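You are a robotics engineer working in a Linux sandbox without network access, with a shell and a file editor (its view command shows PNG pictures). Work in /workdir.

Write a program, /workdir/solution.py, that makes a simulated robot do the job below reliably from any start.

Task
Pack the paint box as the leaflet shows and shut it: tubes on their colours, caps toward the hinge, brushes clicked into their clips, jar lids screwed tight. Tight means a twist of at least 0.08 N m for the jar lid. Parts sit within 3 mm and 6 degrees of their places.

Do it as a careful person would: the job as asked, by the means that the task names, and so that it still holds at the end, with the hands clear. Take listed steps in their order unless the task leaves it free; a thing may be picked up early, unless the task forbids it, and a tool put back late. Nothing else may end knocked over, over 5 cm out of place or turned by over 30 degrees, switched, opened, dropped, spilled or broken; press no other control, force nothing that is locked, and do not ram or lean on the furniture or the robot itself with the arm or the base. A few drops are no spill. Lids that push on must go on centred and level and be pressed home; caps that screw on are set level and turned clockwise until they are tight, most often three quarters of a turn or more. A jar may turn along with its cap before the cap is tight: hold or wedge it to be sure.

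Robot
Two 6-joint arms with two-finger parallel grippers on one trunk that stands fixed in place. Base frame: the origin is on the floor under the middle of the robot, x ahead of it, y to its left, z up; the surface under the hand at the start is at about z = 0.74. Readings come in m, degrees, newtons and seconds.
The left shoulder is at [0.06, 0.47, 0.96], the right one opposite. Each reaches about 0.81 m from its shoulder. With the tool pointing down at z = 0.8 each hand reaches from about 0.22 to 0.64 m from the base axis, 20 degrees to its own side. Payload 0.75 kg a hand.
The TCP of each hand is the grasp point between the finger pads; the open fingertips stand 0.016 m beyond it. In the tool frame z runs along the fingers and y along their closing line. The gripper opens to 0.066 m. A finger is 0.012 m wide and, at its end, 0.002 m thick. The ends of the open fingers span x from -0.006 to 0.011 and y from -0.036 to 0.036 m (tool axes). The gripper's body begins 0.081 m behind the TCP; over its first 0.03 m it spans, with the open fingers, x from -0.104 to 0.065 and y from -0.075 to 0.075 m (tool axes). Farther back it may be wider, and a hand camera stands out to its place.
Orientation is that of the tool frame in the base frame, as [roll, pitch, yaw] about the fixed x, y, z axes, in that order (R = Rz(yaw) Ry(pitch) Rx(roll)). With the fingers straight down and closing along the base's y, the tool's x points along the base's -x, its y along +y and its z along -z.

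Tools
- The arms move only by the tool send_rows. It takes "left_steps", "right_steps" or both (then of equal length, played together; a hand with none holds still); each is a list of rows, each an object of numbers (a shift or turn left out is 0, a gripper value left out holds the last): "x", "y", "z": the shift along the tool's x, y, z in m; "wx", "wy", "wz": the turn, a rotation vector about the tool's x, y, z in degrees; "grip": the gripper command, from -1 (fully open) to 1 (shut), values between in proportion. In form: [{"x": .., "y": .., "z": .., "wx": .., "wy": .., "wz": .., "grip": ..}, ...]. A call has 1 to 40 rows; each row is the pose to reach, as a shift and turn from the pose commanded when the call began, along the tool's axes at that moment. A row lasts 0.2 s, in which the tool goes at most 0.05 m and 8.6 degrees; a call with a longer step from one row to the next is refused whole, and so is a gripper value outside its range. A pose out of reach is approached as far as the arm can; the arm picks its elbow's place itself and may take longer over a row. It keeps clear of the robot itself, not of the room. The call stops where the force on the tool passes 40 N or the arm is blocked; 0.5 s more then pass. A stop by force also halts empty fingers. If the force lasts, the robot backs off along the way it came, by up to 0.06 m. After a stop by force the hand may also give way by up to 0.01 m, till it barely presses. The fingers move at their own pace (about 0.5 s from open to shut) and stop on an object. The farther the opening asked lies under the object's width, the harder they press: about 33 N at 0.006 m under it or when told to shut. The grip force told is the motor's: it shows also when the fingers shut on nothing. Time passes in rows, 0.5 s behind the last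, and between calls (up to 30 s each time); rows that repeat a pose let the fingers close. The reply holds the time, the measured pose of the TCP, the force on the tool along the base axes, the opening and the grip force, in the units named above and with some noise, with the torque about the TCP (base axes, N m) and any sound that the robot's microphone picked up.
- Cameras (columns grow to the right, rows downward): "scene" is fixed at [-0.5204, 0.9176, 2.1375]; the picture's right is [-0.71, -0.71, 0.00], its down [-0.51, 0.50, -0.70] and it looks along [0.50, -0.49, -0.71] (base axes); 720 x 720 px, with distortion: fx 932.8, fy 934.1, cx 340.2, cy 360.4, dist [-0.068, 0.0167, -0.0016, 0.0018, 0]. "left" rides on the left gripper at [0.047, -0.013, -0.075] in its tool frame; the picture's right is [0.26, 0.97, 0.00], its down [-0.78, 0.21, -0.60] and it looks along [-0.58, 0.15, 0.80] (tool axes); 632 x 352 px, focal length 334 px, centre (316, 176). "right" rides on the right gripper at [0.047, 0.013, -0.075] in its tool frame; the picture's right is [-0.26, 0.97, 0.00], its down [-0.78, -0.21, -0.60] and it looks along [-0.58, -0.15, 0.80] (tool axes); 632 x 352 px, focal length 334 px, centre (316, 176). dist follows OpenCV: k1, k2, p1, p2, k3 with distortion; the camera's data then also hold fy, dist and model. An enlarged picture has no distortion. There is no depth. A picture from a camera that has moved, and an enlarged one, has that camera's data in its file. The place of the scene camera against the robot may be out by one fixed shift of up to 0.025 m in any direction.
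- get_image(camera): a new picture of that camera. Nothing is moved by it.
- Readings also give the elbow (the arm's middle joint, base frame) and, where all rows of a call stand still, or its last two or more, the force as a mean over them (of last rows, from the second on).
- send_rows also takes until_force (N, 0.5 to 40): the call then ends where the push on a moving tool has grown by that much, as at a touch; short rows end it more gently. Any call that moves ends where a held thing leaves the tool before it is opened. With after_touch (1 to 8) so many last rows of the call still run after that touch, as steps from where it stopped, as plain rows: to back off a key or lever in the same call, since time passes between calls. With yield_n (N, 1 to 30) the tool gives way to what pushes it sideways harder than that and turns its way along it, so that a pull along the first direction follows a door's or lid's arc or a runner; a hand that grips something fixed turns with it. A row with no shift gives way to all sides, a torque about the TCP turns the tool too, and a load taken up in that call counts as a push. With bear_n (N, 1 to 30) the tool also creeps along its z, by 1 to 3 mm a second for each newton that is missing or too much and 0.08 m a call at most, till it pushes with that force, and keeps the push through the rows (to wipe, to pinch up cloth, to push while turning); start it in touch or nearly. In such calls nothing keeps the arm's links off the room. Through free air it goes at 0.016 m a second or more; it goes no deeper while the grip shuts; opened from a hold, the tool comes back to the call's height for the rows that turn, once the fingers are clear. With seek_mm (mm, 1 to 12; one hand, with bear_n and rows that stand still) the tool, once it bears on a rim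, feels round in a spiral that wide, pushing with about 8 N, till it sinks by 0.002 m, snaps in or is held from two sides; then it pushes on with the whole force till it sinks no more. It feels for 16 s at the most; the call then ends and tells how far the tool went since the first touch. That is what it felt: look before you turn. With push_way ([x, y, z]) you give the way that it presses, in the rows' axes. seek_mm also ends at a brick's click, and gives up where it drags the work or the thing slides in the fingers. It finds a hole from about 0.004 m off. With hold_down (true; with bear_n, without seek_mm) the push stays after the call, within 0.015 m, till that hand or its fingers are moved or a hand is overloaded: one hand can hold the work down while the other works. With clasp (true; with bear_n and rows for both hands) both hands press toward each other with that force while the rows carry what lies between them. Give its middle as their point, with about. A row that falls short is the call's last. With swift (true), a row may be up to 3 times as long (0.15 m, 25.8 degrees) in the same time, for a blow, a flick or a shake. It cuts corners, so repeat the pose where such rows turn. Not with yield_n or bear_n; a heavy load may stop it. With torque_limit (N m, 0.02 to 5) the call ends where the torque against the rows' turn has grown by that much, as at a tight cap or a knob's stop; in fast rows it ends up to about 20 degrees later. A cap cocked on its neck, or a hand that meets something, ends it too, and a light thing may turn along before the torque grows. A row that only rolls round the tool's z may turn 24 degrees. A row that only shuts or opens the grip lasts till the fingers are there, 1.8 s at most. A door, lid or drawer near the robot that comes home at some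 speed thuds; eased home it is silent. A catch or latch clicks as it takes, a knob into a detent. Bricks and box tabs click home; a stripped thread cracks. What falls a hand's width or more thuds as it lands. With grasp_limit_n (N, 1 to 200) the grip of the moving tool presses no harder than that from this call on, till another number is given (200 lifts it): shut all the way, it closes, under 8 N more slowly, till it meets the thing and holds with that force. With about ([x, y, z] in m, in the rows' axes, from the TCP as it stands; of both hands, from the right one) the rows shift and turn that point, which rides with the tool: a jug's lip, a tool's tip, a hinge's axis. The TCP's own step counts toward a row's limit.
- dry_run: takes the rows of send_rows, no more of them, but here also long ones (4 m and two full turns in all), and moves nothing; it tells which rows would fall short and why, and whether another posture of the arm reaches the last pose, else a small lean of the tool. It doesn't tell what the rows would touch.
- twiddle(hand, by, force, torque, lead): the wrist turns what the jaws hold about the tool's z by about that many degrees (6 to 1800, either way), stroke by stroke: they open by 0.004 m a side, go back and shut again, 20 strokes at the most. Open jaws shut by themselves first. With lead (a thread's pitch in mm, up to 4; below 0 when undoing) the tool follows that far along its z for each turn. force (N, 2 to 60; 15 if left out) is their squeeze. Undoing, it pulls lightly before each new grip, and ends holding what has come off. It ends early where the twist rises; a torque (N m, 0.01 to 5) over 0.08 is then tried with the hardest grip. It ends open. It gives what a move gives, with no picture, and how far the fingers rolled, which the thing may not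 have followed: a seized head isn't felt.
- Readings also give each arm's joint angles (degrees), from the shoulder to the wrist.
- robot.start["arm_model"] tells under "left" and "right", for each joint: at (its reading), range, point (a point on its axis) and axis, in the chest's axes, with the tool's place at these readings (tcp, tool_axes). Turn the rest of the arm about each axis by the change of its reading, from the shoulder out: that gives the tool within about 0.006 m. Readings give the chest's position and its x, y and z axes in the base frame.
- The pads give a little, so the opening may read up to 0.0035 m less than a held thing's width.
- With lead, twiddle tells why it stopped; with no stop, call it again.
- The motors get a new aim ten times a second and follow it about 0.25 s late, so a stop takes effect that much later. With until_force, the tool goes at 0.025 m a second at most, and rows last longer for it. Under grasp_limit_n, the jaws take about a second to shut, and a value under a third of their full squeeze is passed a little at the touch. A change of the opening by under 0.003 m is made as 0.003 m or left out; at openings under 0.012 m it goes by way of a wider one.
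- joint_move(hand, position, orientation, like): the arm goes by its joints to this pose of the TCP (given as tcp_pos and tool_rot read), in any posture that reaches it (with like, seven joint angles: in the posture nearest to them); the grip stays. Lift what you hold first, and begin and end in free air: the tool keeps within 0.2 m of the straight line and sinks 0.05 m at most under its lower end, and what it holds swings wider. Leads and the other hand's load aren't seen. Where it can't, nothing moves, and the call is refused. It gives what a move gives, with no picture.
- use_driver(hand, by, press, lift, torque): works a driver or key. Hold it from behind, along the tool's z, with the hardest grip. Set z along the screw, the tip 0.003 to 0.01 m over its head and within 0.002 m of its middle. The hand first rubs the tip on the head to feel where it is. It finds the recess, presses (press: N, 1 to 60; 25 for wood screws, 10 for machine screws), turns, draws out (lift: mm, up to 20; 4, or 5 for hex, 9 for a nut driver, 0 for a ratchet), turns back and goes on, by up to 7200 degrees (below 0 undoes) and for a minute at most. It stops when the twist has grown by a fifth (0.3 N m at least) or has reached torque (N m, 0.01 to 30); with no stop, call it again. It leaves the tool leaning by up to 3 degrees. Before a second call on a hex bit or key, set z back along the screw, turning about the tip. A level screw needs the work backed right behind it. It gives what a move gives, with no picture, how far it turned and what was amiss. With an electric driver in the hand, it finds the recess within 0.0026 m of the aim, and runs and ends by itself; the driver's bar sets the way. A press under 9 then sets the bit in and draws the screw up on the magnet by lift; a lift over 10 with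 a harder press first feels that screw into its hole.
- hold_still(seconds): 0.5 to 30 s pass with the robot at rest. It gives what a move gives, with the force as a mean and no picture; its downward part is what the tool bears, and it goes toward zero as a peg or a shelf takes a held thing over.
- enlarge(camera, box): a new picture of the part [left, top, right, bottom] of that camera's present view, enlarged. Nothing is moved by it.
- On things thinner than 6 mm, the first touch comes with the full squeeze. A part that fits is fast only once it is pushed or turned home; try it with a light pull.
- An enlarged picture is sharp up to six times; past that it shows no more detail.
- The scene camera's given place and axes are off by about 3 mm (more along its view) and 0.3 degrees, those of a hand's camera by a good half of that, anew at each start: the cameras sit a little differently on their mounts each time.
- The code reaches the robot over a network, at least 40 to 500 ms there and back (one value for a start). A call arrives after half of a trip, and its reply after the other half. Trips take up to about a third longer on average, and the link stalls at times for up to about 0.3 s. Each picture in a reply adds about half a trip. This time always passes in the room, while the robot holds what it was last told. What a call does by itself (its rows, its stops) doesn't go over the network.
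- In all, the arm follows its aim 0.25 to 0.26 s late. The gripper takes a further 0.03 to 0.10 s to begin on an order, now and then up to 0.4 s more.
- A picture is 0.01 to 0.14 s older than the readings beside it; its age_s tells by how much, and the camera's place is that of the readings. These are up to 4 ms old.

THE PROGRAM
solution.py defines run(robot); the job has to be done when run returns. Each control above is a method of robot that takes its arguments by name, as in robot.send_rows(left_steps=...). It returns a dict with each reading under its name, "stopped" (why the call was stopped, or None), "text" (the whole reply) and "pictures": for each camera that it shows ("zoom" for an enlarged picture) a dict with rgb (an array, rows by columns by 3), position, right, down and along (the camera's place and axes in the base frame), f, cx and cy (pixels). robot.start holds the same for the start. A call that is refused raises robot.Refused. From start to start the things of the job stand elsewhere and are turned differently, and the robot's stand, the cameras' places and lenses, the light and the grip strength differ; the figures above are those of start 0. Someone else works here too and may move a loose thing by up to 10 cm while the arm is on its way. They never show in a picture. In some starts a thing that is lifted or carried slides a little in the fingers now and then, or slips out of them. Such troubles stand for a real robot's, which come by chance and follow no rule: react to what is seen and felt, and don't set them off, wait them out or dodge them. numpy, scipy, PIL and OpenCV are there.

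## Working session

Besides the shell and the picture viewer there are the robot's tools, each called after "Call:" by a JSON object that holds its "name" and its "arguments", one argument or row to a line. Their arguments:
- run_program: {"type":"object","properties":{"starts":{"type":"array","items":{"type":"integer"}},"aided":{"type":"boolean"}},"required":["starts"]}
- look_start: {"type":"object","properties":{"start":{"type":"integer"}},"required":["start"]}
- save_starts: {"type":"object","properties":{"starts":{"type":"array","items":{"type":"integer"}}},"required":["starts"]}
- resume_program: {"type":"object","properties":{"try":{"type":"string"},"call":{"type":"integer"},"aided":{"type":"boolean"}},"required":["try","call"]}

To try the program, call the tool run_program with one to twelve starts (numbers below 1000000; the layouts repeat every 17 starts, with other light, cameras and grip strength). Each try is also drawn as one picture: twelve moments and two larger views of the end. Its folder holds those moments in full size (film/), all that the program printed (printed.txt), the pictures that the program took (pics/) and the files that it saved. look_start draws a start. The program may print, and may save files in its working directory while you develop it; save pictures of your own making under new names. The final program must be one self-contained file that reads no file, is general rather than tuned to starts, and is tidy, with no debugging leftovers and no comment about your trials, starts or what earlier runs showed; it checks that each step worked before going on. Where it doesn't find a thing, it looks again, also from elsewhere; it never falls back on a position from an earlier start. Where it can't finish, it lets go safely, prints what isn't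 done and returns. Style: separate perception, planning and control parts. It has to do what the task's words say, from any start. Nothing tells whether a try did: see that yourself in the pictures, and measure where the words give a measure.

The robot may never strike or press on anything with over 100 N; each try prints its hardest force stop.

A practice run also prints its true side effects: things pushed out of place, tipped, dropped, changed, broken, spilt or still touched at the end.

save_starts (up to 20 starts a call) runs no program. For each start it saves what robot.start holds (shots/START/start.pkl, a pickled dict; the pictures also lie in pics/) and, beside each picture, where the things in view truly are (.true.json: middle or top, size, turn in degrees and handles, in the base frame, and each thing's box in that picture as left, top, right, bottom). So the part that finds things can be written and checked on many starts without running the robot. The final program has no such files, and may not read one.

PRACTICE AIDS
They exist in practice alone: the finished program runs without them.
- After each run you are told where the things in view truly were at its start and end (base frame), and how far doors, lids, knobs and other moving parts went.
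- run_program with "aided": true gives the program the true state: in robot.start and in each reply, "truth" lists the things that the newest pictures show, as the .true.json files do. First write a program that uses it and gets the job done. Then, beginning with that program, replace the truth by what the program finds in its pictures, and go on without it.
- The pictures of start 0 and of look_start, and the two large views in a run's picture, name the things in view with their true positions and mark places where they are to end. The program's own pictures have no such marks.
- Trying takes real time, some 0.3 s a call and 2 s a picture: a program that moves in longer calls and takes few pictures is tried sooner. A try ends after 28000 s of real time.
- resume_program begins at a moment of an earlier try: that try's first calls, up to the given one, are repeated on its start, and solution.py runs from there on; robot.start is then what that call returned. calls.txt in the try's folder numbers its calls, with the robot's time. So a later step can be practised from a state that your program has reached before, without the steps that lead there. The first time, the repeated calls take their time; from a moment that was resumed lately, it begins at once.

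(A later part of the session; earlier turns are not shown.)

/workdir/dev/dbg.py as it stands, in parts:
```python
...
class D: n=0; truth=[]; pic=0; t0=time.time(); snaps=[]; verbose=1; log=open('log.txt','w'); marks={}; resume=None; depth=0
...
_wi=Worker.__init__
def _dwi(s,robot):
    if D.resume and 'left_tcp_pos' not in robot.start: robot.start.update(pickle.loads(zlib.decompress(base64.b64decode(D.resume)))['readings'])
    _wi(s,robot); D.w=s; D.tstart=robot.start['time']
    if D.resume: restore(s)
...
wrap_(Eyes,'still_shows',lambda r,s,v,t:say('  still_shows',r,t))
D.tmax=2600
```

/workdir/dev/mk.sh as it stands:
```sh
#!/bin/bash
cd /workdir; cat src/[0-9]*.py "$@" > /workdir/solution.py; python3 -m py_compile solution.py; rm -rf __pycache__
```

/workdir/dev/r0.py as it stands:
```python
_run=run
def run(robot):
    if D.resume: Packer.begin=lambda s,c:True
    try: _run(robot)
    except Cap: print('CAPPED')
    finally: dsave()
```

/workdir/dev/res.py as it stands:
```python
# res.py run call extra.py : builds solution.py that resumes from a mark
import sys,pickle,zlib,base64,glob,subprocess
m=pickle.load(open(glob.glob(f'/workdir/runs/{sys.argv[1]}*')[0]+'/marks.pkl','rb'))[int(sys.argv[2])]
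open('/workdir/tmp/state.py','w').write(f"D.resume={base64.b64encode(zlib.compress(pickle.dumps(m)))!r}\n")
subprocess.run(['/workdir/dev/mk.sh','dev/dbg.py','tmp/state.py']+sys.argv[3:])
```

```bash
cd /workdir && python3 - <<'E'
s=open('dev/dbg.py').read()
s=s.replace("""    _wi(s,robot); D.w=s;""","""    if D.resume: robot.start['pictures']={'scene':dict(pickle.loads(zlib.decompress(base64.b64decode(D.resume)))['scene'],rgb=np.zeros((720,720,3),'u1'))}
    _wi(s,robot); D.w=s;""")
s=s.replace("D.tmax=2600","D.tmax=2600\nif 0: pass")
open('dev/dbg.py','w').write(s)
E
cat > dev/short.py <<'E'
D.tmax=420
E
sed -n '/^class Link/,/^class Lag/p' src/50_control.py; python3 dev/res.py 043_start51 205 dev/short.py dev/r0.py
```

```text
class Link:
    """The calls to the robot and its latest readings, in millimetres."""

    def __init__(self, robot):
        self.robot, self.start, self.readings = robot, robot.start, robot.start
        self.sounds = []

    def call(self, name, **arguments):
        try:
            reply = getattr(self.robot, name)(**arguments)
        except self.robot.Refused as refusal:
            raise Trouble(f"{name} was refused: {refusal}") from refusal
        if "left_tcp_pos" in reply:
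            self.readings = reply
        self.sounds += [line for line in reply["text"].splitlines() if line.startswith("heard")]
        return reply

    def picture(self, camera):
        return self.call("get_image", camera=camera)["pictures"][camera]

    def enlarged(self, camera, box):
        return self.call("enlarge", camera=camera, box=[int(edge) for edge in box])["pictures"]["zoom"]

    def read_tool(self, side):
        angles = Rotation.from_euler("xyz", self.readings[f"{side}_tool_rot"], degrees=True)
        return pose(1000 * np.array(self.readings[f"{side}_tcp_pos"]), angles.as_matrix())

    def joints(self, side):
        return joints_at(side, self.read_tool(side))

    def opening(self, side):
        return 1000 * self.readings[f"{side}_grip_width"]


class Lag:
```

Call:
{"name": "resume_program", "arguments": {
  "try": "043_start51",
  "call": 205,
  "aided": true
}}

```text
start 51: the program ran to its end; ended at 893 s after 253 calls; force stops 0; side effects: none; picture: runs/045_start51/film.png
truly, at the start (base frame, m): paint box middle [0.456, 0.005, 0.758], turned -85.0 degrees; white paint tube middle [0.344, 0.23, 0.749], turned -82.0 degrees; yellow paint tube middle [0.417, 0.464, 0.749], turned -140.0 degrees; orange paint tube middle [0.328, 0.295, 0.749], turned -104.0 degrees; red paint tube middle [0.486, 0.217, 0.749], turned 64.0 degrees; purple paint tube middle [0.286, 0.435, 0.749], turned -111.0 degrees; blue paint tube middle [0.657, 0.185, 0.749], turned -137.0 degrees; green paint tube middle [0.656, 0.316, 0.749], turned 27.0 degrees; wax jar middle [0.578, -0.452, 0.758], turned 82.0 degrees; wax jar middle [0.283, -0.132, 0.758], turned 108.0 degrees; tack tin middle [0.275, -0.285, 0.759],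 turned -4.0 degrees; red paint brush middle [0.435, -0.259, 0.756], turned 0.0 degrees; blue paint brush middle [0.435, -0.192, 0.756], turned 0.0 degrees; black paint brush middle [0.435, -0.225, 0.757], turned 0.0 degrees; jar lid middle [0.592, -0.242, 0.745], turned -50.0 degrees; jar lid middle [0.398, -0.336, 0.745], turned 125.0 degrees
truly, at the end (base frame, m): paint box middle [0.358, 0.004, 0.758], turned -86.0 degrees; white paint tube middle [0.311, 0.127, 0.757], turned -86.0 degrees; yellow paint tube middle [0.314, 0.094, 0.757], turned -87.0 degrees; orange paint tube middle [0.314, 0.06, 0.757], turned -86.0 degrees; red paint tube middle [0.315, 0.028, 0.757], turned -87.0 degrees; purple paint tube middle [0.319, -0.006, 0.757], turned -87.0 degrees; blue paint tube middle [0.321, -0.038, 0.757], turned -87.0 degrees; green paint tube middle [0.322, -0.071, 0.757], turned -86.0 degrees; wax jar middle [0.578, -0.452, 0.758], turned 82.0 degrees; wax jar middle [0.446, -0.42, 0.758], turned 30.0 degrees; tack tin middle [0.275, -0.285, 0.759], turned -4.0 degrees; red paint brush middle [0.394, 0.034, 0.765], turned -87.0 degrees; blue paint brush middle [0.421, 0.035, 0.766], turned -86.0 degrees; black paint brush middle [0.435, -0.225, 0.757], turned 0.0 degrees; jar lid middle [0.592, -0.242, 0.745], turned -50.0 degrees; jar lid middle [0.398, -0.336, 0.745], turned 125.0 degrees
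truly, parts that move: paint box lid turns from 0 (shut) to 105 (open) degrees: 105 at the start, 105 to 105 on the way, 105 at the end
CAPPED
calls 458 pics 62 real 436 cpu 40 sim 892.8
```

```bash
cd /workdir; ls runs | tail -2; r=$(ls runs | tail -1); grep -v "boxfit\|settled" runs/$r/log.txt | head -120 | cut -c1-190
```

```text
044_start51
045_start51
[205] ===== pack red tube 0 t=469 real=0
[207]   aside red tube
[208]   take red tube left [572.4 266.  750.7] tilt 61 [ -11.   55.   63.  -31.   69. -153.]
[210]      ok red tube sup 0.70 n 159 col 0.74 sh 0.63 [570.4 266.2 750.8] err [  3.4   1.2  -0.2 -90.4] 90 None
[214]      ok red tube sup 0.79 n 214 col 0.74 sh 0.71 [570.5 266.6 750.8] err [  3.5   1.6  -0.2 -90.3] 90 None
[218]      grip 0.0 -> 18.2
[221]      held 0.91 232 [ 0.5  0.2  0.1 -0.  -1.1  0.2] est [-187.    63.1   35.    -3.5] true [-186.9   63.    35.5  177. ] tilt 151
[224]      grip 24.2 -> 23.9
[225]   released [-190.1   61.2   -8.5  176. ] tilt 150
[228]      ok red tube sup 0.92 n 156 col 0.79 sh 0.65 [369.1 221.2 749.3] err [   4.1   -0.8    0.3 -179.9] -150 180
[228]   packed red tube False  true [-190.1   61.2   -8.5  176. ] tilt 150
[228] ===== pack red tube 1 t=506 real=38
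[228]   aside red tube
[229]   take red tube left [369.1 221.2 749.3] tilt 120 [-22.  34. 110. -45.  47.  16.]
[231]      ok red tube sup 0.91 n 163 col 0.78 sh 0.62 [368.9 221.3 749.3] err [   3.9   -0.7    0.3 -179.8] -150 180
[235]      ok red tube sup 0.72 n 223 col 0.84 sh 0.70 [367.1 222.1 749.2] err [  2.1   0.1   0.2 180. ] -150 180
[239]      grip 0.0 -> 18.2
[242]      held 0.79 252 [-2.4  0.4 -0.3 -0.  -0.1  0.3] est [-206.1   80.2   38.1  145.7] true [-205.7   81.4   38.5 -146. ] tilt 89
[245]      grip 24.2 -> 22.8
[246]   released [-205.5   83.4   -6.5 -124. ] tilt 90
[249]      ok red tube sup 0.70 n 164 col 0.78 sh 0.65 [390.4 240.  750.8] err [  4.4   1.   -0.2 -90. ] -90 None
[249]   packed red tube False  true [-205.5   83.4   -6.5 -124. ] tilt 90
[249] ===== pack red tube 2 t=539 real=71
[249]   aside red tube
[250]   take red tube left [390.4 240.  750.8] tilt 61 [-50.  34. 107.  36.  52. 133.]
[253]      ok red tube sup 0.87 n 156 col 0.75 sh 0.63 [390.2 240.8 750.8] err [  4.2   1.8  -0.2 -90.2] -90 180
[256]      ok red tube sup 0.89 n 201 col 0.76 sh 0.72 [390.  240.8 750.8] err [  4.    1.8  -0.2 -90.2] -90 180
[260]      grip 0.0 -> 18.2
[264]      held 0.90 211 [-0.5  0.4  0.2 -0.   0.1 -0. ] est [-190.8   59.2   34.1  176. ] true [-191.1   61.3   35.5  176. ] tilt 29
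[267]      grip 24.2 -> 23.9
[268]   released [-190.    62.2   -8.5  176. ] tilt 30
[271]      ok red tube sup 0.83 n 157 col 0.72 sh 0.66 [370.5 221.6 749.3] err [ 4.5 -0.4  0.3  0.7] -30 None
[271]   packed red tube False  true [-190.    62.2   -8.5  176. ] tilt 30
[271] ===== pack red tube 3 t=586 real=123
[271]   take red tube left [370.5 221.6 749.3] tilt 8 [-48.  38.  97.  16.  63. 122.]
[274]      ok red tube sup 0.90 n 167 col 0.74 sh 0.53 [369.8 222.8 749.3] err [3.8 0.8 0.3 0.2] -30 -33.82233407999247
[278]      ok red tube sup 0.93 n 218 col 0.78 sh 0.57 [369.8 222.7 749.2] err [3.8 0.7 0.2 0.3] -30 -31.54184738296423
[282]      grip 0.0 -> 21.3
[286]      held 0.89 213 [-0.7  0.2  0.3 -0.   0.   0.4] est [-2.8  2.5 43.7 -0.3] true [-2.7  2.  45.5 -1. ] tilt 0
[290]      held 0.86 201 [-0.4  0.1  1.  -0.  -0.5  0. ] est [-0.7 -0.2 19.2 -0.1] true [ 0.1 -1.2 21.5  0. ] tilt 0
[294]      height [-1.3  1.3 -1. ]
[296]   lowered True [-1.1  0.6 -1.1]
[297]      grip 26.9 -> 26.6
[298]   released [-0.  -2.2 -0.5 -1. ] tilt 0
[301]      ok red tube sup 0.82 n 145 col 0.63 sh 0.52 [320.4  27.6 757.5] err [ 5.4 -0.4  0.5  0.2] 0 -2.9069973308875676
[301]   packed red tube True (array([ 0.1, -2.1, -0. , -0.9]), 0) true [-0.  -2.2 -0.5 -1. ] tilt 0
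[301] ===== pack purple tube 0 t=637 real=176
[302]   take purple tube left [292.2 440.3 749.3] tilt 0 [ -8.  13. 144.   0.  23.  13.]
[304]      ok purple tube sup 0.91 n 176 col 0.72 sh 0.52 [289.8 434.8 749.3] err [ 3.8 -0.2  0.3  0.6] 0 1.0847875754038505
[304]      ok purple tube sup 0.91 n 176 col 0.72 sh 0.52 [289.8 434.8 749.3] err [ 3.8 -0.2  0.3  0.6] 0 1.0919674084212625
[307]      ok purple tube sup 0.91 n 216 col 0.78 sh 0.59 [289.6 434.7 749.3] err [ 3.6 -0.3  0.3  0.7] 0 1.2327017986961737
[311]      grip 0.0 -> 20.9
[315]      held 0.82 205 [-0.2  0.4 -0.2 -0.  -0.1  0.2] est [-1.8 -2.5 43.1 -0.3] true [-1.  -2.4 43.5  0. ] tilt 1
[319]      held 0.88 213 [-0.   0.3  0.   0.  -0.1 -0.6] est [ 0.6  0.8 20.5  0.7] true [ 1.3  0.4 21.5  0. ] tilt 1
[322]      height [-0.4  0.6 -1. ]
[324]   lowered True [ 0.5 -1.1 -0.5]
[325]      grip 26.9 -> 25.1
[326]   released [ 1.3  0.4 -0.5 -1. ] tilt 0
[329]      ok purple tube sup 0.87 n 158 col 0.77 sh 0.52 [324.7  -6.7 757.5] err [5.7 0.3 0.5 1.1] 0 3.50866440455367
[329]   packed purple tube True (array([ 1.5, -0.4, -0. , -0. ]), 0) true [ 1.2 -0.6 -0.5 -1. ] tilt 0
[329] ===== pack blue tube 0 t=680 real=225
[330]   take blue tube left [662.3 186.2 749.3] tilt 35 [-21.  61.  55. -25.  35.  42.]
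[332]      ok blue tube sup 0.97 n 148 col 0.64 sh 0.66 [663.4 185.4 749.3] err [6.4 0.4 0.3 0.7] 0 None
[336]      ok blue tube sup 0.96 n 198 col 0.66 sh 0.76 [663.8 184.9 749.3] err [ 6.8 -0.1  0.3  0.6] 0 None
[338]      grip 0.0 -> 20.9
[342]      held 0.86 222 [ 1.6  0.5 -3.6 -0.  -0.4 -0.3] est [-5.2 -4.8 43.   0.4] true [-5.  -4.4 43.5  0. ] tilt 1
[346]      held 0.93 218 [ 0.1 -0.  -0.2  0.  -0.   0.2] est [-0.7 -0.1 20.1 -0.1] true [-0.7  0.3 20.5  0. ] tilt 1
[348]      height [-0.6  0.3 -2.1]
[349]   lowered True [-0.4 -0.2  3.6]
[350]      grip 26.9 -> 24.3
[351]   released [ 0.3  0.2 -0.5  0. ] tilt 0
[354]      ok blue tube sup 0.93 n 129 col 0.80 sh 0.60 [326.3 -38.3 757.5] err [ 5.3 -0.3  0.5  1.9] 0 3.458144180697787
[354]   packed blue tube True (array([-0. , -1.1, -0. ,  0.8]), 0) true [-0.8 -0.7 -0.5 -1. ] tilt 0
[354] ===== pack green tube 0 t=723 real=273
[354]   take green tube left [666.1 319.  749.3] tilt 16 [ -17.   60.   49.   13.   59. -139.]
[356]      ok green tube sup 0.93 n 171 col 0.73 sh 0.52 [659.9 318.2 749.3] err [3.9 2.2 0.3 0.1] 0 3.164770883929133
[356]      ok green tube sup 0.93 n 171 col 0.73 sh 0.52 [659.9 318.2 749.3] err [3.9 2.2 0.3 0.1] 0 3.1626541168468782
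[359]      ok green tube sup 0.94 n 216 col 0.74 sh 0.62 [659.6 319.2 749.3] err [3.6 3.2 0.3 0.2] 0 3.083368314477096
[362]      grip 0.0 -> 20.9
[366]      held 0.90 246 [ 1.1  0.5 -0.1 -0.  -0.2 -0. ] est [-2.4 -1.  40.3 -0. ] true [-2.8 -2.9 42.5  0. ] tilt 0
[370]      held 0.89 225 [-0.   0.1  0.1  0.  -0.4  0.1] est [ 0.7  2.  21.  -0.2] true [ 0.4 -0.1 23.5 -1. ] tilt 0
[374]      height [-0.7  1.2 -1.2]
[376]   lowered True [-0.1  0.2  1.9]
[377]      grip 26.9 -> 27.0
[378]   released [-0.8 -2.  -0.5  0. ] tilt 0
[381]      ok green tube sup 0.83 n 136 col 0.79 sh 0.48 [328.1 -70.7 757.5] err [6.1 0.3 0.5 0.6] 0 6.016784851807404
[381]   packed green tube True (array([-0.6, -1.5, -0. ,  0.5]), 0) true [-0.7 -1.  -0.5  0. ] tilt 0
[381] ===== pack red brush 0 t=769 real=319
[381]   take red brush right [ 440.2 -260.3  755.5] tilt 15 [26. 42. 85.  7. 67. 22.]
[384]      ok red brush sup 0.99 n 145 col 0.89 sh 0.60 [ 439.6 -257.7  755.5] err [ 4.6  1.3 -0.5  0.2]
[384]      ok red brush sup 0.99 n 145 col 0.89 sh 0.60 [ 439.6 -257.7  755.5] err [ 4.6  1.3 -0.5  0.2]
[388]      ok red brush sup 0.99 n 203 col 0.88 sh 0.68 [ 439.4 -257.3  755.5] err [ 4.4  1.7 -0.5  0.2]
[392]      grip 0.0 -> 6.1
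[396]      held 0.98 53 [-0.2  0.2  0.1  0.  -0.  -0.2] est [ 0.9 -1.6 45.7  0.5] true [ 1.4 -0.9 46.5  0. ] tilt 1
[400]      held 1.00 52 [ 0.1 -0.2 -0.   0.   0.  -0. ] est [ 2.3 -0.1 17.1  0.1] true [ 2.6  1.  17.5 -1. ] tilt 0
[404]      height [0.2 0.  1.2]
[404]   lowered True [0.2 0.  1.2]
[405]      grip 14.1 -> 14.1
[408]      ok red brush sup 0.82 n 103 col 0.73 sh 0.61 [398.8  34.4 764.5] err [ 4.8  1.4 -0.5  0.5]
[414]   poised right [-27.   26.1  28. ] tilt 11 [57. 55. 52. -4. 62. 53.]
[416]    ! send_rows ['heard: snap']
[417]   pressed [-30.3  26.9  29.2]
[421]      ok red brush sup 0.84 n 102 col 0.77 sh 0.71 [398.9  34.6 764.5] err [ 4.9  0.6 -0.5  0.7]
[421]   click_in True
[421]   packed red brush True (array([-0.2,  0.5, -0. , -0.3]), 0) true [-0.4  1.2  0.5 -1. ] tilt 5
[421] ===== pack blue brush 0 t=833 real=380
[421]   take blue brush right [ 440.6 -192.6  756.5] tilt 17 [30. 45. 79. 16. 66. 21.]
[423]      ok blue brush sup 0.95 n 154 col 0.69 sh 0.60 [ 439.1 -190.8  756.5] err [4.1 1.2 0.5 0.1]
[423]      ok blue brush sup 0.95 n 154 col 0.69 sh 0.60 [ 439.1 -190.8  756.5] err [4.1 1.2 0.5 0.1]
[427]      ok blue brush sup 0.96 n 211 col 0.69 sh 0.65 [ 438.9 -190.7  756.5] err [3.9 1.3 0.5 0.1]
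[431]      grip 0.0 -> 8.0
[435]      held 1.00 97 [-1.5  0.   0.1  0.  -0.  -0.2] est [ 2.4 -0.8 44.1  0.2] true [ 1.4  0.1 44.5  0. ] tilt 3
[438]      held 0.92 100 [1.8 0.1 0.4 0.  0.  0. ] est [-1.  -0.3 18.8  0.4] true [-0.6  0.3 19.5  0. ] tilt 3
[442]      height [-0.  -0.9  0.3]
[442]   lowered True [-0.  -0.9  0.3]
[443]      grip 16.0 -> 16.0
[446]      ok blue brush sup 0.77 n 123 col 0.72 sh 0.60 [424.5  34.1 765.5] err [3.5 1.1 0.5 0.9]
[451]   poised right [-27.   53.1  30. ] tilt 11 [  56.   60.   43.   -4.   67. -129.]
[453]    ! send_rows ['heard: snap']
[454]   pressed [-29.2  52.1  30.7]
```

```bash
cd /workdir && echo "D.tmax=110" > dev/short.py && python3 dev/res.py 043_start65 214 dev/short.py dev/r0.py
```

```text
(no output)
```

Call:
{"name": "resume_program", "arguments": {
  "try": "043_start65",
  "call": 214,
  "aided": true
}}

```text
start 65: the program ran to its end; ended at 569 s after 71 calls; force stops 0; side effects: none; picture: runs/046_start65/film.png
truly, at the start (base frame, m): paint box middle [0.523, 0.049, 0.758], turned 9.0 degrees; white paint tube middle [0.433, 0.314, 0.749], turned -47.0 degrees; yellow paint tube middle [0.421, 0.417, 0.749], turned -62.0 degrees; orange paint tube middle [0.548, 0.412, 0.749], turned -2.0 degrees; red paint tube middle [0.318, 0.266, 0.749], turned -91.0 degrees; purple paint tube middle [0.322, 0.394, 0.749], turned -7.0 degrees; blue paint tube middle [0.576, 0.258, 0.749], turned 48.0 degrees; green paint tube middle [0.508, 0.536, 0.749], turned -74.0 degrees; wax jar middle [0.265, -0.326, 0.758], turned 134.0 degrees; wax jar middle [0.655, -0.219, 0.758], turned 136.0 degrees; tack tin middle [0.634, -0.145, 0.759], turned 87.0 degrees; red paint brush middle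 [0.456, -0.217, 0.756], turned 11.0 degrees; blue paint brush middle [0.443, -0.151, 0.756], turned 11.0 degrees; black paint brush middle [0.45, -0.184, 0.757], turned 11.0 degrees; jar lid middle [0.327, -0.327, 0.745], turned 62.0 degrees; jar lid middle [0.276, -0.207, 0.745], turned 174.0 degrees
truly, at the end (base frame, m): paint box middle [0.344, 0.067, 0.758], turned -89.0 degrees; white paint tube middle [0.305, 0.188, 0.757], turned -92.0 degrees; yellow paint tube middle [0.421, 0.417, 0.749], turned -62.0 degrees; orange paint tube middle [0.548, 0.412, 0.749], turned -2.0 degrees; red paint tube middle [0.318, 0.266, 0.749], turned -91.0 degrees; purple paint tube middle [0.322, 0.394, 0.749], turned -7.0 degrees; blue paint tube middle [0.593, 0.267, 0.749], turned 41.0 degrees; green paint tube middle [0.508, 0.536, 0.749], turned -74.0 degrees; wax jar middle [0.265, -0.326, 0.758], turned 134.0 degrees; wax jar middle [0.655, -0.219, 0.758], turned 136.0 degrees; tack tin middle [0.432, -0.318, 0.759], turned -90.0 degrees; red paint brush middle [0.456, -0.217, 0.756], turned 11.0 degrees; blue paint brush middle [0.443, -0.151, 0.756], turned 11.0 degrees; black paint brush middle [0.45, -0.184, 0.757], turned 11.0 degrees; jar lid middle [0.327, -0.327, 0.745], turned 62.0 degrees; jar lid middle [0.276, -0.207, 0.745], turned 174.0 degrees
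CAPPED
calls 285 pics 20 real 496 cpu 23 sim 568.4
```

```bash
cd /workdir; ls runs | tail -2; r=$(ls runs | tail -1); grep -v "boxfit" runs/$r/log.txt | head -80 | cut -c1-190
```

```text
045_start51
046_start65
[214] ===== pack white tube 0 t=429 real=353
[216]      ok white tube sup 0.82 n 125 col 0.81 sh 0.99 [305.  185.3 757.5] err [ 1.  -0.7  0.5 -0.4] 0 0.36651218378445866
[216]      ok white tube sup 0.82 n 125 col 0.81 sh 0.99 [305.  185.3 757.5] err [ 1.  -0.7  0.5 -0.4] 0 0.36651218378445866
[216]   take white tube left [305.  185.3 757.5] tilt 16 [-54.  34. 101.  12.  58. -59.]
[218]      ok white tube sup 0.97 n 117 col 0.76 sh 0.53 [305.1 185.7 757.5] err [ 1.1 -0.3  0.5 -0.2] 0 2.28093623261264
[219]      settled [ 0.9 -0.3  0.3] 0.4
[220]      ok white tube sup 0.81 n 157 col 0.76 sh 0.56 [305.2 185.7 757.5] err [ 1.2 -0.3  0.5 -0.2] 0 3.0876100538245543
[223]      settled [ 0.4 -1.7 -0.3] 0.2
[224]      grip 0.0 -> 25.0
[224] PRINT Trying anew: the hand has missed the white tube.
[224]   recover Traceback (most recent call last):   File "solution.py", line 3049, in g     r=f(s,*a,**k)   File "solution.py", line 2749, in pack     self.take(way)     ~~~~~~~~~^^^^^   Fi
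[225]      grip 33.0 -> 33.0
[229] ===== pack white tube 1 t=458 real=384
[231]      ok white tube sup 0.82 n 136 col 0.77 sh 1.00 [305.  186.1 757.5] err [-0.   0.1  0.5 -0.3] 0 1.5767464221191578
[231]      ok white tube sup 0.82 n 136 col 0.77 sh 1.00 [305.  186.1 757.5] err [-0.   0.1  0.5 -0.3] 0 1.5805076043932753
[231]   righting white tube
[237]      settled [-0.6 -0.1 -5.7] 1.3
[237]   poised left (np.float64(-123.31519092842669), np.float64(-77.03308335901922), 15.5) tilt 8 [-48.  26. 113. -10.  47.  47.]
[243]      settled [-0.2 -0.1 -2.5] 0.5
[247]      ok white tube sup 0.77 n 140 col 0.78 sh 0.80 [305.7 186.  757.5] err [ 0.7 -1.   0.5 -0.4] 0 0.8518934817988374
[247]   righted [ 3.3  2.2 -0.5 -3. ] tilt 0
[249]      ok white tube sup 0.75 n 140 col 0.85 sh 1.00 [305.8 185.9 757.5] err [ 0.8 -1.1  0.5 -0.5] 0 0.9902631967069343
[251]      ok white tube sup 0.79 n 133 col 0.77 sh 1.00 [305.8 186.2 757.5] err [ 0.8 -0.8  0.5 -0.6] 0 0.2409442325534308
[251]   packed white tube False (array([ 3.4,  2.5, -0. , -3.2]), 0) true [ 3.3  2.2 -0.5 -3. ] tilt 0
[251] ===== pack white tube 2 t=497 real=423
[253]      ok white tube sup 0.80 n 127 col 0.78 sh 1.00 [305.8 186.1 757.5] err [ 0.8 -0.9  0.5 -0.6] 0 0.4534598218554892
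[253]      ok white tube sup 0.80 n 127 col 0.78 sh 1.00 [305.8 186.1 757.5] err [ 0.8 -0.9  0.5 -0.6] 0 0.4534598218554892
[253]   righting white tube
[258]      settled [-0.1  0.8 -0.3] 0.3
[258]   poised left (np.float64(-123.2500678645725), np.float64(-76.20631022349154), 15.5) tilt 8 [ -47.   24.  115.  -11.   47. -131.]
[262]      settled [0.7 0.2 0.3] 0.1
[266]      ok white tube sup 0.78 n 174 col 0.66 sh 1.00 [305.6 186.2 757.5] err [ 0.6  0.2  0.5 -0.4] 0 0.9993317735675668
[266]   righted [ 4.3  2.2 -0.5 -3. ] tilt 0
[268]      ok white tube sup 0.77 n 127 col 0.79 sh 1.00 [305.8 185.9 757.5] err [ 0.8 -0.1  0.5 -0.4] 0 0.49378452691552227
[270]      ok white tube sup 0.96 n 134 col 0.85 sh 1.00 [306.  186.3 757.5] err [ 1.   0.3  0.5 -0.3] 0 1.1070407568711877
[270]   packed white tube False (array([ 3.4,  2.4,  0. , -3.1]), 0) true [ 4.3  2.2 -0.5 -3. ] tilt 0
[270] ===== pack white tube 3 t=538 real=464
[272]      ok white tube sup 0.79 n 123 col 0.80 sh 0.99 [305.8 186.3 757.5] err [ 0.8  0.3  0.5 -0.4] 0 1.2228288965659466
[272]      ok white tube sup 0.79 n 123 col 0.80 sh 0.99 [305.8 186.3 757.5] err [ 0.8  0.3  0.5 -0.4] 0 1.2126280925147586
[272]   take white tube left [305.8 186.3 757.5] tilt 25 [-51.  41.  89.   5.  74. -53.]
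[274]      ok white tube sup 0.89 n 102 col 0.70 sh 0.49 [305.6 186.4 757.5] err [ 0.6  0.4  0.5 -0.5] 0 2.4827760983207465
[275]      settled [ 0.2 -0.6  0.5] 0.3
[276]      ok white tube sup 0.90 n 134 col 0.72 sh 0.59 [305.6 186.2 757.5] err [ 0.6  0.2  0.5 -0.4] 0 1.9050378243486716
[279]      settled [-0.8 -1.6  0.7] 0.3
[280]      grip 0.0 -> 24.6
[280] PRINT Trying anew: the hand has missed the white tube.
[280]   recover Traceback (most recent call last):   File "solution.py", line 3049, in g     r=f(s,*a,**k)   File "solution.py", line 2749, in pack     self.take(way)     ~~~~~~~~~^^^^^   Fi
[281]      grip 32.6 -> 32.6
[285] PRINT CAPPED
[285] PRINT calls 285 pics 20 real 496 cpu 23 sim 568.4
```

```bash
cd /workdir && cat src/10_shapes.py | sed -n 95,215p; cat src/25_things.py; python3 dev/pics.py 046_start65 216 249 270 280 2>&1 | tail -3
```

```text
def round_piece(axis, sections, colour, count=20):
    """A piece through elliptic sections (place along the axis, half width, half height)."""
    angles = np.arange(count) * 2 * np.pi / count
    rings = [np.insert(np.c_[width * np.cos(angles), height * np.sin(angles)], axis, at, axis=1)
             for at, width, height in sections]
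    return Piece(np.concatenate(rings), colour)


def walls(x, y, half_x, half_y, thickness, zs):
    """Four walls round an opening."""
    outer_x, outer_y = half_x + thickness, half_y + thickness
    return [wall for s in (-1, 1) for wall in (
        block((x + s * half_x, x + s * outer_x), (y - outer_y, y + outer_y), zs, "wood"),
        block((x - outer_x, x + outer_x), (y + s * half_y, y + s * outer_y), zs, "wood"))]


def tube_shape(colour):
    return Shape([block((-13.3, 13.3), (-49, -44), (-0.8, 0.8), "metal"),
                  round_piece(1, ((-44, 13.3, 1.0), (-38.7, 12.6, 2.5)), "white"),
                  round_piece(1, ((-38.7, 12.6, 2.5), (-10, 9.8, 8.4)), colour),
                  round_piece(1, ((-10, 9.8, 8.4), (-1.3, 9.5, 9.5)), "white"),
                  round_piece(1, ((-1.3, 9.5, 9.5), (30, 9.5, 9.5)), colour),
                  round_piece(1, ((30, 9.5, 9.5), (35, 4.5, 4.5)), "metal"),
                  round_piece(1, ((36.5, 7, 7), (49, 6, 6)), colour),
                  block((-4.5, 4.5), (6, 28.5), (8, 9.6), "print")])


def resting(level, roll):
    """A tube's pose when it has rolled so far from a level pose; on edge, its flat end props it up."""
    prop = max(0.0, 13.3 * abs(math.sin(math.radians(roll))) - 9.3)
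    return rolled(level @ pose(0.38 * prop * Z, turn(-0.725 * prop * X)), roll)


def brush_shape(colour):
    r = BRUSH_RADIUS[colour]
    return Shape([round_piece(0, ((-105, 0.55 * r, 0.55 * r), (-52.5, r, r), (52, r, r)), colour, 16),
                  round_piece(0, ((52, r, r), (82.3, 0.9 * r, 0.9 * r)), "metal", 16),
                  round_piece(0, ((82.3, 0.85 * r, 0.85 * r), (104.3, 0.55 * r, 0.55 * r)), "bristle", 16)])


def cover_at(angle):
    """The pose of the box's lid in the box's frame."""
    return pose(HINGE, turn(-X * angle)) @ pose(-HINGE)


def moved_pieces(frame, pieces):
    return [Piece(apply(frame, piece.corners), piece.colour) for piece in pieces]


JAR = Shape([rounded_block(16.75, 16.75, (-17.8, 8), (1.8, 1.8), "amber"),
             round_piece(2, ((8, 13.8, 13.8), (16.7, 13.8, 13.8), (18, 12.5, 12.5)), "amber", 32),
             round_piece(2, ((17, 11.15, 11.15), (18.1, 11.15, 11.15)), "cream", 32),
             block((-17.2, 17.2), (-12.5, 12.5), (-11, 3), "print"),
             block((-12.5, 12.5), (-17.2, 17.2), (-11, 3), "print")])
TIN = Shape([rounded_block(16.6, 24.8, (-19, 11), (1.6, 0), "teal"),
             rounded_block(16.8, 25, (11, 19), (0, 1.6), "metal"),
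             block((-9.1, 9.1), (-18.2, 18.2), (18, 19.2), "paper"), block((-6, 6), (-16, 16), (18, 19.3), "print")])
LID = Shape([round_piece(2, ((-5, 17, 17), (4.3, 17, 17), (5, 16.3, 16.3)), "black", 32)])
REST = Shape([block((x - 5, x + 5), (-55, 55), (0, 12), "white") for x in (-40, 40)]
             + [block((x - 5, x + 5), (y - 5, y + 5), (12, 19), "white")
                for x in (-40, 40) for y in (-50, -16.7, 16.7, 50)] + [block((-35, 35), (-8, 8), (0, 4), "white")])
BOX_SOLID = (walls(0, 0, 140, 102.5, 8, (0, RIM))
             + [block((-140, 140), (-102.5, 102.5), (0, FLOOR), "floor"),
                block((-140, 89), (1.25, 6.25), (FLOOR, 22), "wood")]
             + [block((x + 15, x + 18), (-102.5, 1.25), (FLOOR, DIVIDER_TOP), "wood") for x in SLOT_X]
             + [wall for x, y, half in POCKETS for wall in walls(x, y, 17.6, half, 3, (FLOOR, POCKET_TOP))]
             + [block((x - 4, x + 4), (y - r - 2.3, y + r + 2.3), (FLOOR, 23 + r), "brass")
                for x in CLIP_X for y, r in zip(CLIP_Y, BRUSH_RADIUS.values())]
             + [block((-48, 48), (-132, -110.5), (14, 24), "brown")])
BOX = Shape(BOX_SOLID
            + [block((x - 10, x + 10), (-84.9, -19.9), (FLOOR, 8.35), c) for x, c in zip(SLOT_X, TUBE_COLOURS)]
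            + [block((x - 11, x + 11), (1.25, 6.25), (22, 22.4), c) for x, c in zip(SLOT_X, TUBE_COLOURS)]
            + [block((-53, -1), (y - 5, y + 5), (FLOOR, 8.35), c) for y, c in zip(CLIP_Y, BRUSH_RADIUS)])
COVER = Shape(walls(0, 0, 140, 102.5, 8, (RIM, 56))
              + [block((-148, 148), (-110.5, 110.5), (54, 60), "wood"),
                 block((-14, 14), (-122, -110.5), (44, 56), "brass")])
OPEN_BOX = Shape(BOX.pieces + moved_pieces(cover_at(COVER_OPEN), COVER.pieces))
BOX_HULL, COVER_HULL = (Shape([block((-148, 148), (-110.5, 110.5), zs, "wood")]) for zs in ((0, RIM), (RIM, 60)))
SHUT_BOX = Shape(BOX_SOLID[:4] + BOX_SOLID[-1:] + COVER.pieces)

# The straight outlines of a finger (outer edge, inner edge, tip) and the body behind them;
# y counts outward from the pad.
FINGER_LINES = np.array([[(8.44, 1.97, 16), (18.99, 24.38, -36)], [(-1.51, -0.05, 16), (-21.22, 5.32, -40)],
                         [(8.44, -0.04, 16.14), (-1.51, -0.04, 16.14)]])
FINGER_ROOT = np.array([(x, y, z) for y in (6, 38) for x, z in ((18, -38), (24, -42), (27, -50), (28, -66), (-34, -66))]
                       + [(-21, 6, -38), (-21, 24, -38)], float)


@functools.lru_cache(maxsize=200)
def hand_balls(opening):
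    """Balls (x, y, z, radius) that cover the hand, with a margin that grows away from the tips."""
    balls = []
    for up in (0, 3, 6, 10, 14, 19, 25, 32, 40, 48, 56, 68, 80):
        xs = np.linspace(-1.5 - 0.352 * up, np.interp(up, (0, 52, 64), (8.4, 19, 30)), 3)
        for spread in (0.095 * up, np.interp(up, (0, 52, 62), (2, 24.4, 38))):
            balls += [(x, s * (opening / 2 + spread), PAD[2] - up, 0.05 * up) for x in xs for s in (-1, 1)]
    balls += [(x, y, -89, 22) for x in (-20, 16) for y in (-61, -41, -20, 0, 20, 41, 61)]
    balls += [(50, y, -83, 22) for y in (-20, 0, 20)]
    balls += [(x, y, z, 24) for x in (-98, -76) for y in (-9, 9) for z in (-116, -130)]
    balls += [(-45, 0, -135, 28), (0, 0, -120, 40), (0, 0, -160, 40), (0, 0, -200, 40)]
    return np.array(balls, float)


def arm_balls(side, joints, hand):
    """The hand's balls and those of the forearm, in the base frame."""
    elbow, wrist, tool = arm_frames(side, joints)
    forearm = np.c_[wrist + np.outer(np.linspace(0.1, 1, 8), elbow - wrist), np.full(8, 40.0)]
    return np.r_[np.c_[apply(tool, hand[:, :3]), hand[:, 3]], forearm]


def whole_arm_balls(side, joints, opening):
    """Balls that cover an arm from its foot to its fingertips."""
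    shoulder, upper = SHOULDER[side], turn(Z * joints[0]) @ turn(Y * joints[1])
    middles = np.r_[shoulder - np.outer(range(0, 250, 50), Z), shoulder + np.outer(range(40, 310, 43), upper[:, 2]),
                    [shoulder + upper @ UPPER_ARM]]
    return np.r_[arm_balls(side, joints, hand_balls(opening)), np.c_[middles, np.full(len(middles), 50.0)]]


@dataclass(eq=False)
class Thing:
    """Something on the table. Its pose is None till it is found; doubt is how far off that pose may be."""
    kind: str
    colour: str
    shape: Shape
    height: float
    period: float
    steps: tuple
    pose: np.ndarray = None
    doubt: float = math.inf
    last: np.ndarray = None
    seat: np.ndarray = None
    in_box: np.ndarray = None
    tries: int = 0
    packed: bool = False
    strokes: int = 0
    tight: bool = False

    def __str__(self):
        return f"{self.colour} {self.kind}" if self.kind in ("tube", "brush") else self.kind


def new_thing(kind, colour=None):
    """A thing with the height of its middle over what it lies on, its symmetry and its search steps."""
    if kind == "tube":
        return Thing(kind, colour, tube_shape(colour), 9.3, 360, (3.5, 5, 10))
    if kind == "brush":
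        return Thing(kind, colour, brush_shape(colour), BRUSH_RADIUS[colour], 360, (7, 2.5, 3))
    return Thing(kind, *{"jar": ("amber", JAR, 18, 90, (4, 4, 15)), "tin": ("metal", TIN, 19, 180, (4, 4, 15)),
                         "lid": ("black", LID, 5, 1, (3, 3, 1)), "rest": ("white", REST, 0, 180, (5, 5, 6)),
                         "box": ("wood", OPEN_BOX, 0, 360, (12, 12, 8))}[kind])


def resting_roll(thing):
    """The roll that a tube has come to rest at; nought for other things."""
    roll = roll_of(thing.pose) if thing.kind == "tube" and thing.pose is not None else 0
    return min(RESTING_ROLLS, key=lambda each: abs(wrap(each - roll)))


SCATTER = (np.arange(1, 601)[:, None] * np.array([0.8191725, 0.6710436, 0.5497005])) % 1


def colour_scores(view, thing, frame, shifts, others):
    """How well the picture's colours fit the thing at each shift, and what share of it shows there."""
    shape, own = thing.shape, COLOUR[thing.colour]
    low, high = shape.corners.min(0), shape.corners.max(0)
    rim = np.array([1, 1, 0]) * max(6.0, 0.25 * shape.half[:2].min())
    aims = apply(frame, low - rim + SCATTER[:600 if shape.radius > 80 else 300] * (high - low + 2 * rim))
    rays = unit(aims - view.eye)
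    depth, colour, _, body = cast_into(view.eye, rays, [(shape, frame)])
    points = np.where(body[:, None] == 0, view.eye + rays * depth[:, None], aims)
    whole = ((body == 0) & (colour != COLOUR["print"])).sum()
    far, behind, _, _ = cast_into(view.eye, rays, others)
    keep = (colour != COLOUR["print"]) & (far > norm(points - view.eye) - 4)
    points, colour, behind, inside = points[keep], colour[keep], behind[keep], body[keep] == 0
    rows, columns = view.index(view.project(points.astype(np.float32) + shifts[:, None]))
    free = view.free[rows, columns]
    odds = view.likeness()[np.where(inside, colour, own), rows, columns] * free

    def mean(values, weights, doubt):
        return values @ weights / (free @ weights + doubt * weights.sum() + 1e-6)
    within = mean(odds, inside / np.sqrt(np.bincount(colour, minlength=len(COLOURS))[colour] + 4.0), 0.06)
    within *= np.clip(mean(odds, 1.0 * (inside & (colour == own)), 0.02) / 0.55, 0, 1)
    spill = mean(odds + 0.1 * free, 1.0 * (~inside & (behind != own)), 0)
    bare = 1 - mean(free - view.likeness()[COLOUR["table"], rows, columns] * free,
                    1.0 * (~inside & (behind == COLOUR["table"])), 0.1)
    return within * (1.08 - 0.8 * spill) * np.clip(0.3 + 1.4 * bare, 0, 1), free @ (1.0 * inside) / max(whole, 1)


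def colour_score(view, thing, frame, others):
    (score,), (share,) = colour_scores(view, thing, frame, np.zeros((1, 3)), others)
    return score, share


def match_colours(view, thing, frame, reach, others=(), finer=1.0):
    """The best pose within reach (x, y, turn) of the frame by colours alone, with its score."""
    best, steps = (0.0, frame), np.array(thing.steps) * finer
    axes = [np.arange(-(far // step), far // step + 1) * step for far, step in zip(reach, steps)]
    for yaw in axes[2][np.abs(axes[2]) <= thing.period / 2]:
        turned = frame @ level_pose(0, 0, 0, yaw)
        shifts = (grid(*axes[:2]) @ turned[:3, :2].T).astype(np.float32)
        scores, shares = colour_scores(view, thing, turned, shifts, list(others))
        scores = scores * np.clip(0.3 + 1.2 * shares, 0, 1)
        if scores.max() > best[0]:
            best = (float(scores.max()), shifted(turned, shifts[scores.argmax()]))
    return best


def label_roll(view, frame):
    """How far a tube has rolled, by the side along which its label and print make light and dark alternate;
    180 if its top is bare, and None if the view doesn't tell."""
    frame, angles = levelled(frame), np.arange(-64, 65, 4.0)
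    normals = np.sin(np.radians(angles))[:, None, None] * X + np.cos(np.radians(angles))[:, None, None] * Z
    points = apply(frame, 9.5 * normals + np.outer(np.arange(5, 27.5, 0.5), Y))
    facing = ((normals @ frame[:3, :3].T) * unit(view.eye - points)).sum(2) > 0.45
    shown = (view.shows(points) & facing).all(1)
    light = tint_of(cv2.remap(view.rgb, view.project(points).astype(np.float32), None, cv2.INTER_LINEAR))[..., 2]
    marked = np.abs(light - ndimage.gaussian_filter1d(light, 4, axis=1, mode="nearest")).mean(1) * shown
    worth = ndimage.uniform_filter1d(marked, 7, mode="constant")
    if shown[np.abs(angles) <= 36].mean() < 0.85:
        return None
    if worth.max() < 0.038:
        return 180 if worth.max() < 0.031 else None
    return float(np.average(angles, weights=marked ** 2 * (np.abs(angles - angles[worth.argmax()]) <= 24)))


CELL = 4.0
CELLS = grid(np.arange(196, 840, CELL), np.arange(-720, 720, CELL)).reshape(161, 360, 2)


def at_level(places, height):
    return np.concatenate([places, np.full(places.shape[:-1] + (1,), height)], axis=-1)


def seeds_for(view, thing, cells, level, count, amid):
    """Up to so many places among the given cells that show the thing's colour best, amid another colour."""
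    rows, columns = view.index(view.project(at_level(CELLS, level + thing.shape.half[2] * 0.7)))
    free = view.free[rows, columns].astype(np.float32)
    odds, ground = view.likeness()[[COLOUR[thing.colour], COLOUR[amid]]][:, rows, columns] * free
    blur = (4 if thing.kind == "brush" else 8) / CELL
    worth = ndimage.gaussian_filter(odds * cells, blur, mode="constant")
    worth -= 0.8 * ndimage.gaussian_filter(odds, 4 * blur, mode="nearest")
    worth *= np.clip(3 * ndimage.gaussian_filter(ground, 7) / (ndimage.gaussian_filter(free, 7) + 0.01), 0, 1)
    seeds = []
    while len(seeds) < count and worth.max() > 0.12:
        seeds.append(CELLS[np.unravel_index(worth.argmax(), worth.shape)])
        worth[norm(CELLS - seeds[-1]) < min(60, thing.shape.radius * 1.2)] = 0
    return seeds


def search(view, thing, cells, level, others=(), count=4, amid="table"):
    """Likely poses of the thing with its middle at that level, the best first, with their scores."""
    found = []
    reach = np.maximum(thing.shape.half[:2] * 0.85, thing.steps[:2])
    for seed in seeds_for(view, thing, cells, level, count, amid):
        score, frame = match_colours(view, thing, level_pose(*seed, level, 0), (*reach, 180), others)
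        if score > 0.12:
            found.append(match_colours(view, thing, frame, 1.01 * np.array(thing.steps), others, 1 / 3))
    return sorted(found, key=lambda entry: -entry[0])


def footprint_distance(shape, frame, places):
    """How far places (x, y) lie outside the rectangle under a shape; negative inside."""
    corners = shape.corners @ (turn(-Z * yaw_of(frame)) @ frame[:3, :3]).T
    low, high = corners.min(0)[:2], corners.max(0)[:2]
    local = (places - frame[:2, 3]) @ turn(Z * yaw_of(frame))[:2, :2]
    beyond = np.maximum(low - local, local - high)
    return norm(np.maximum(beyond, 0)) + np.minimum(beyond.max(-1), 0)
```

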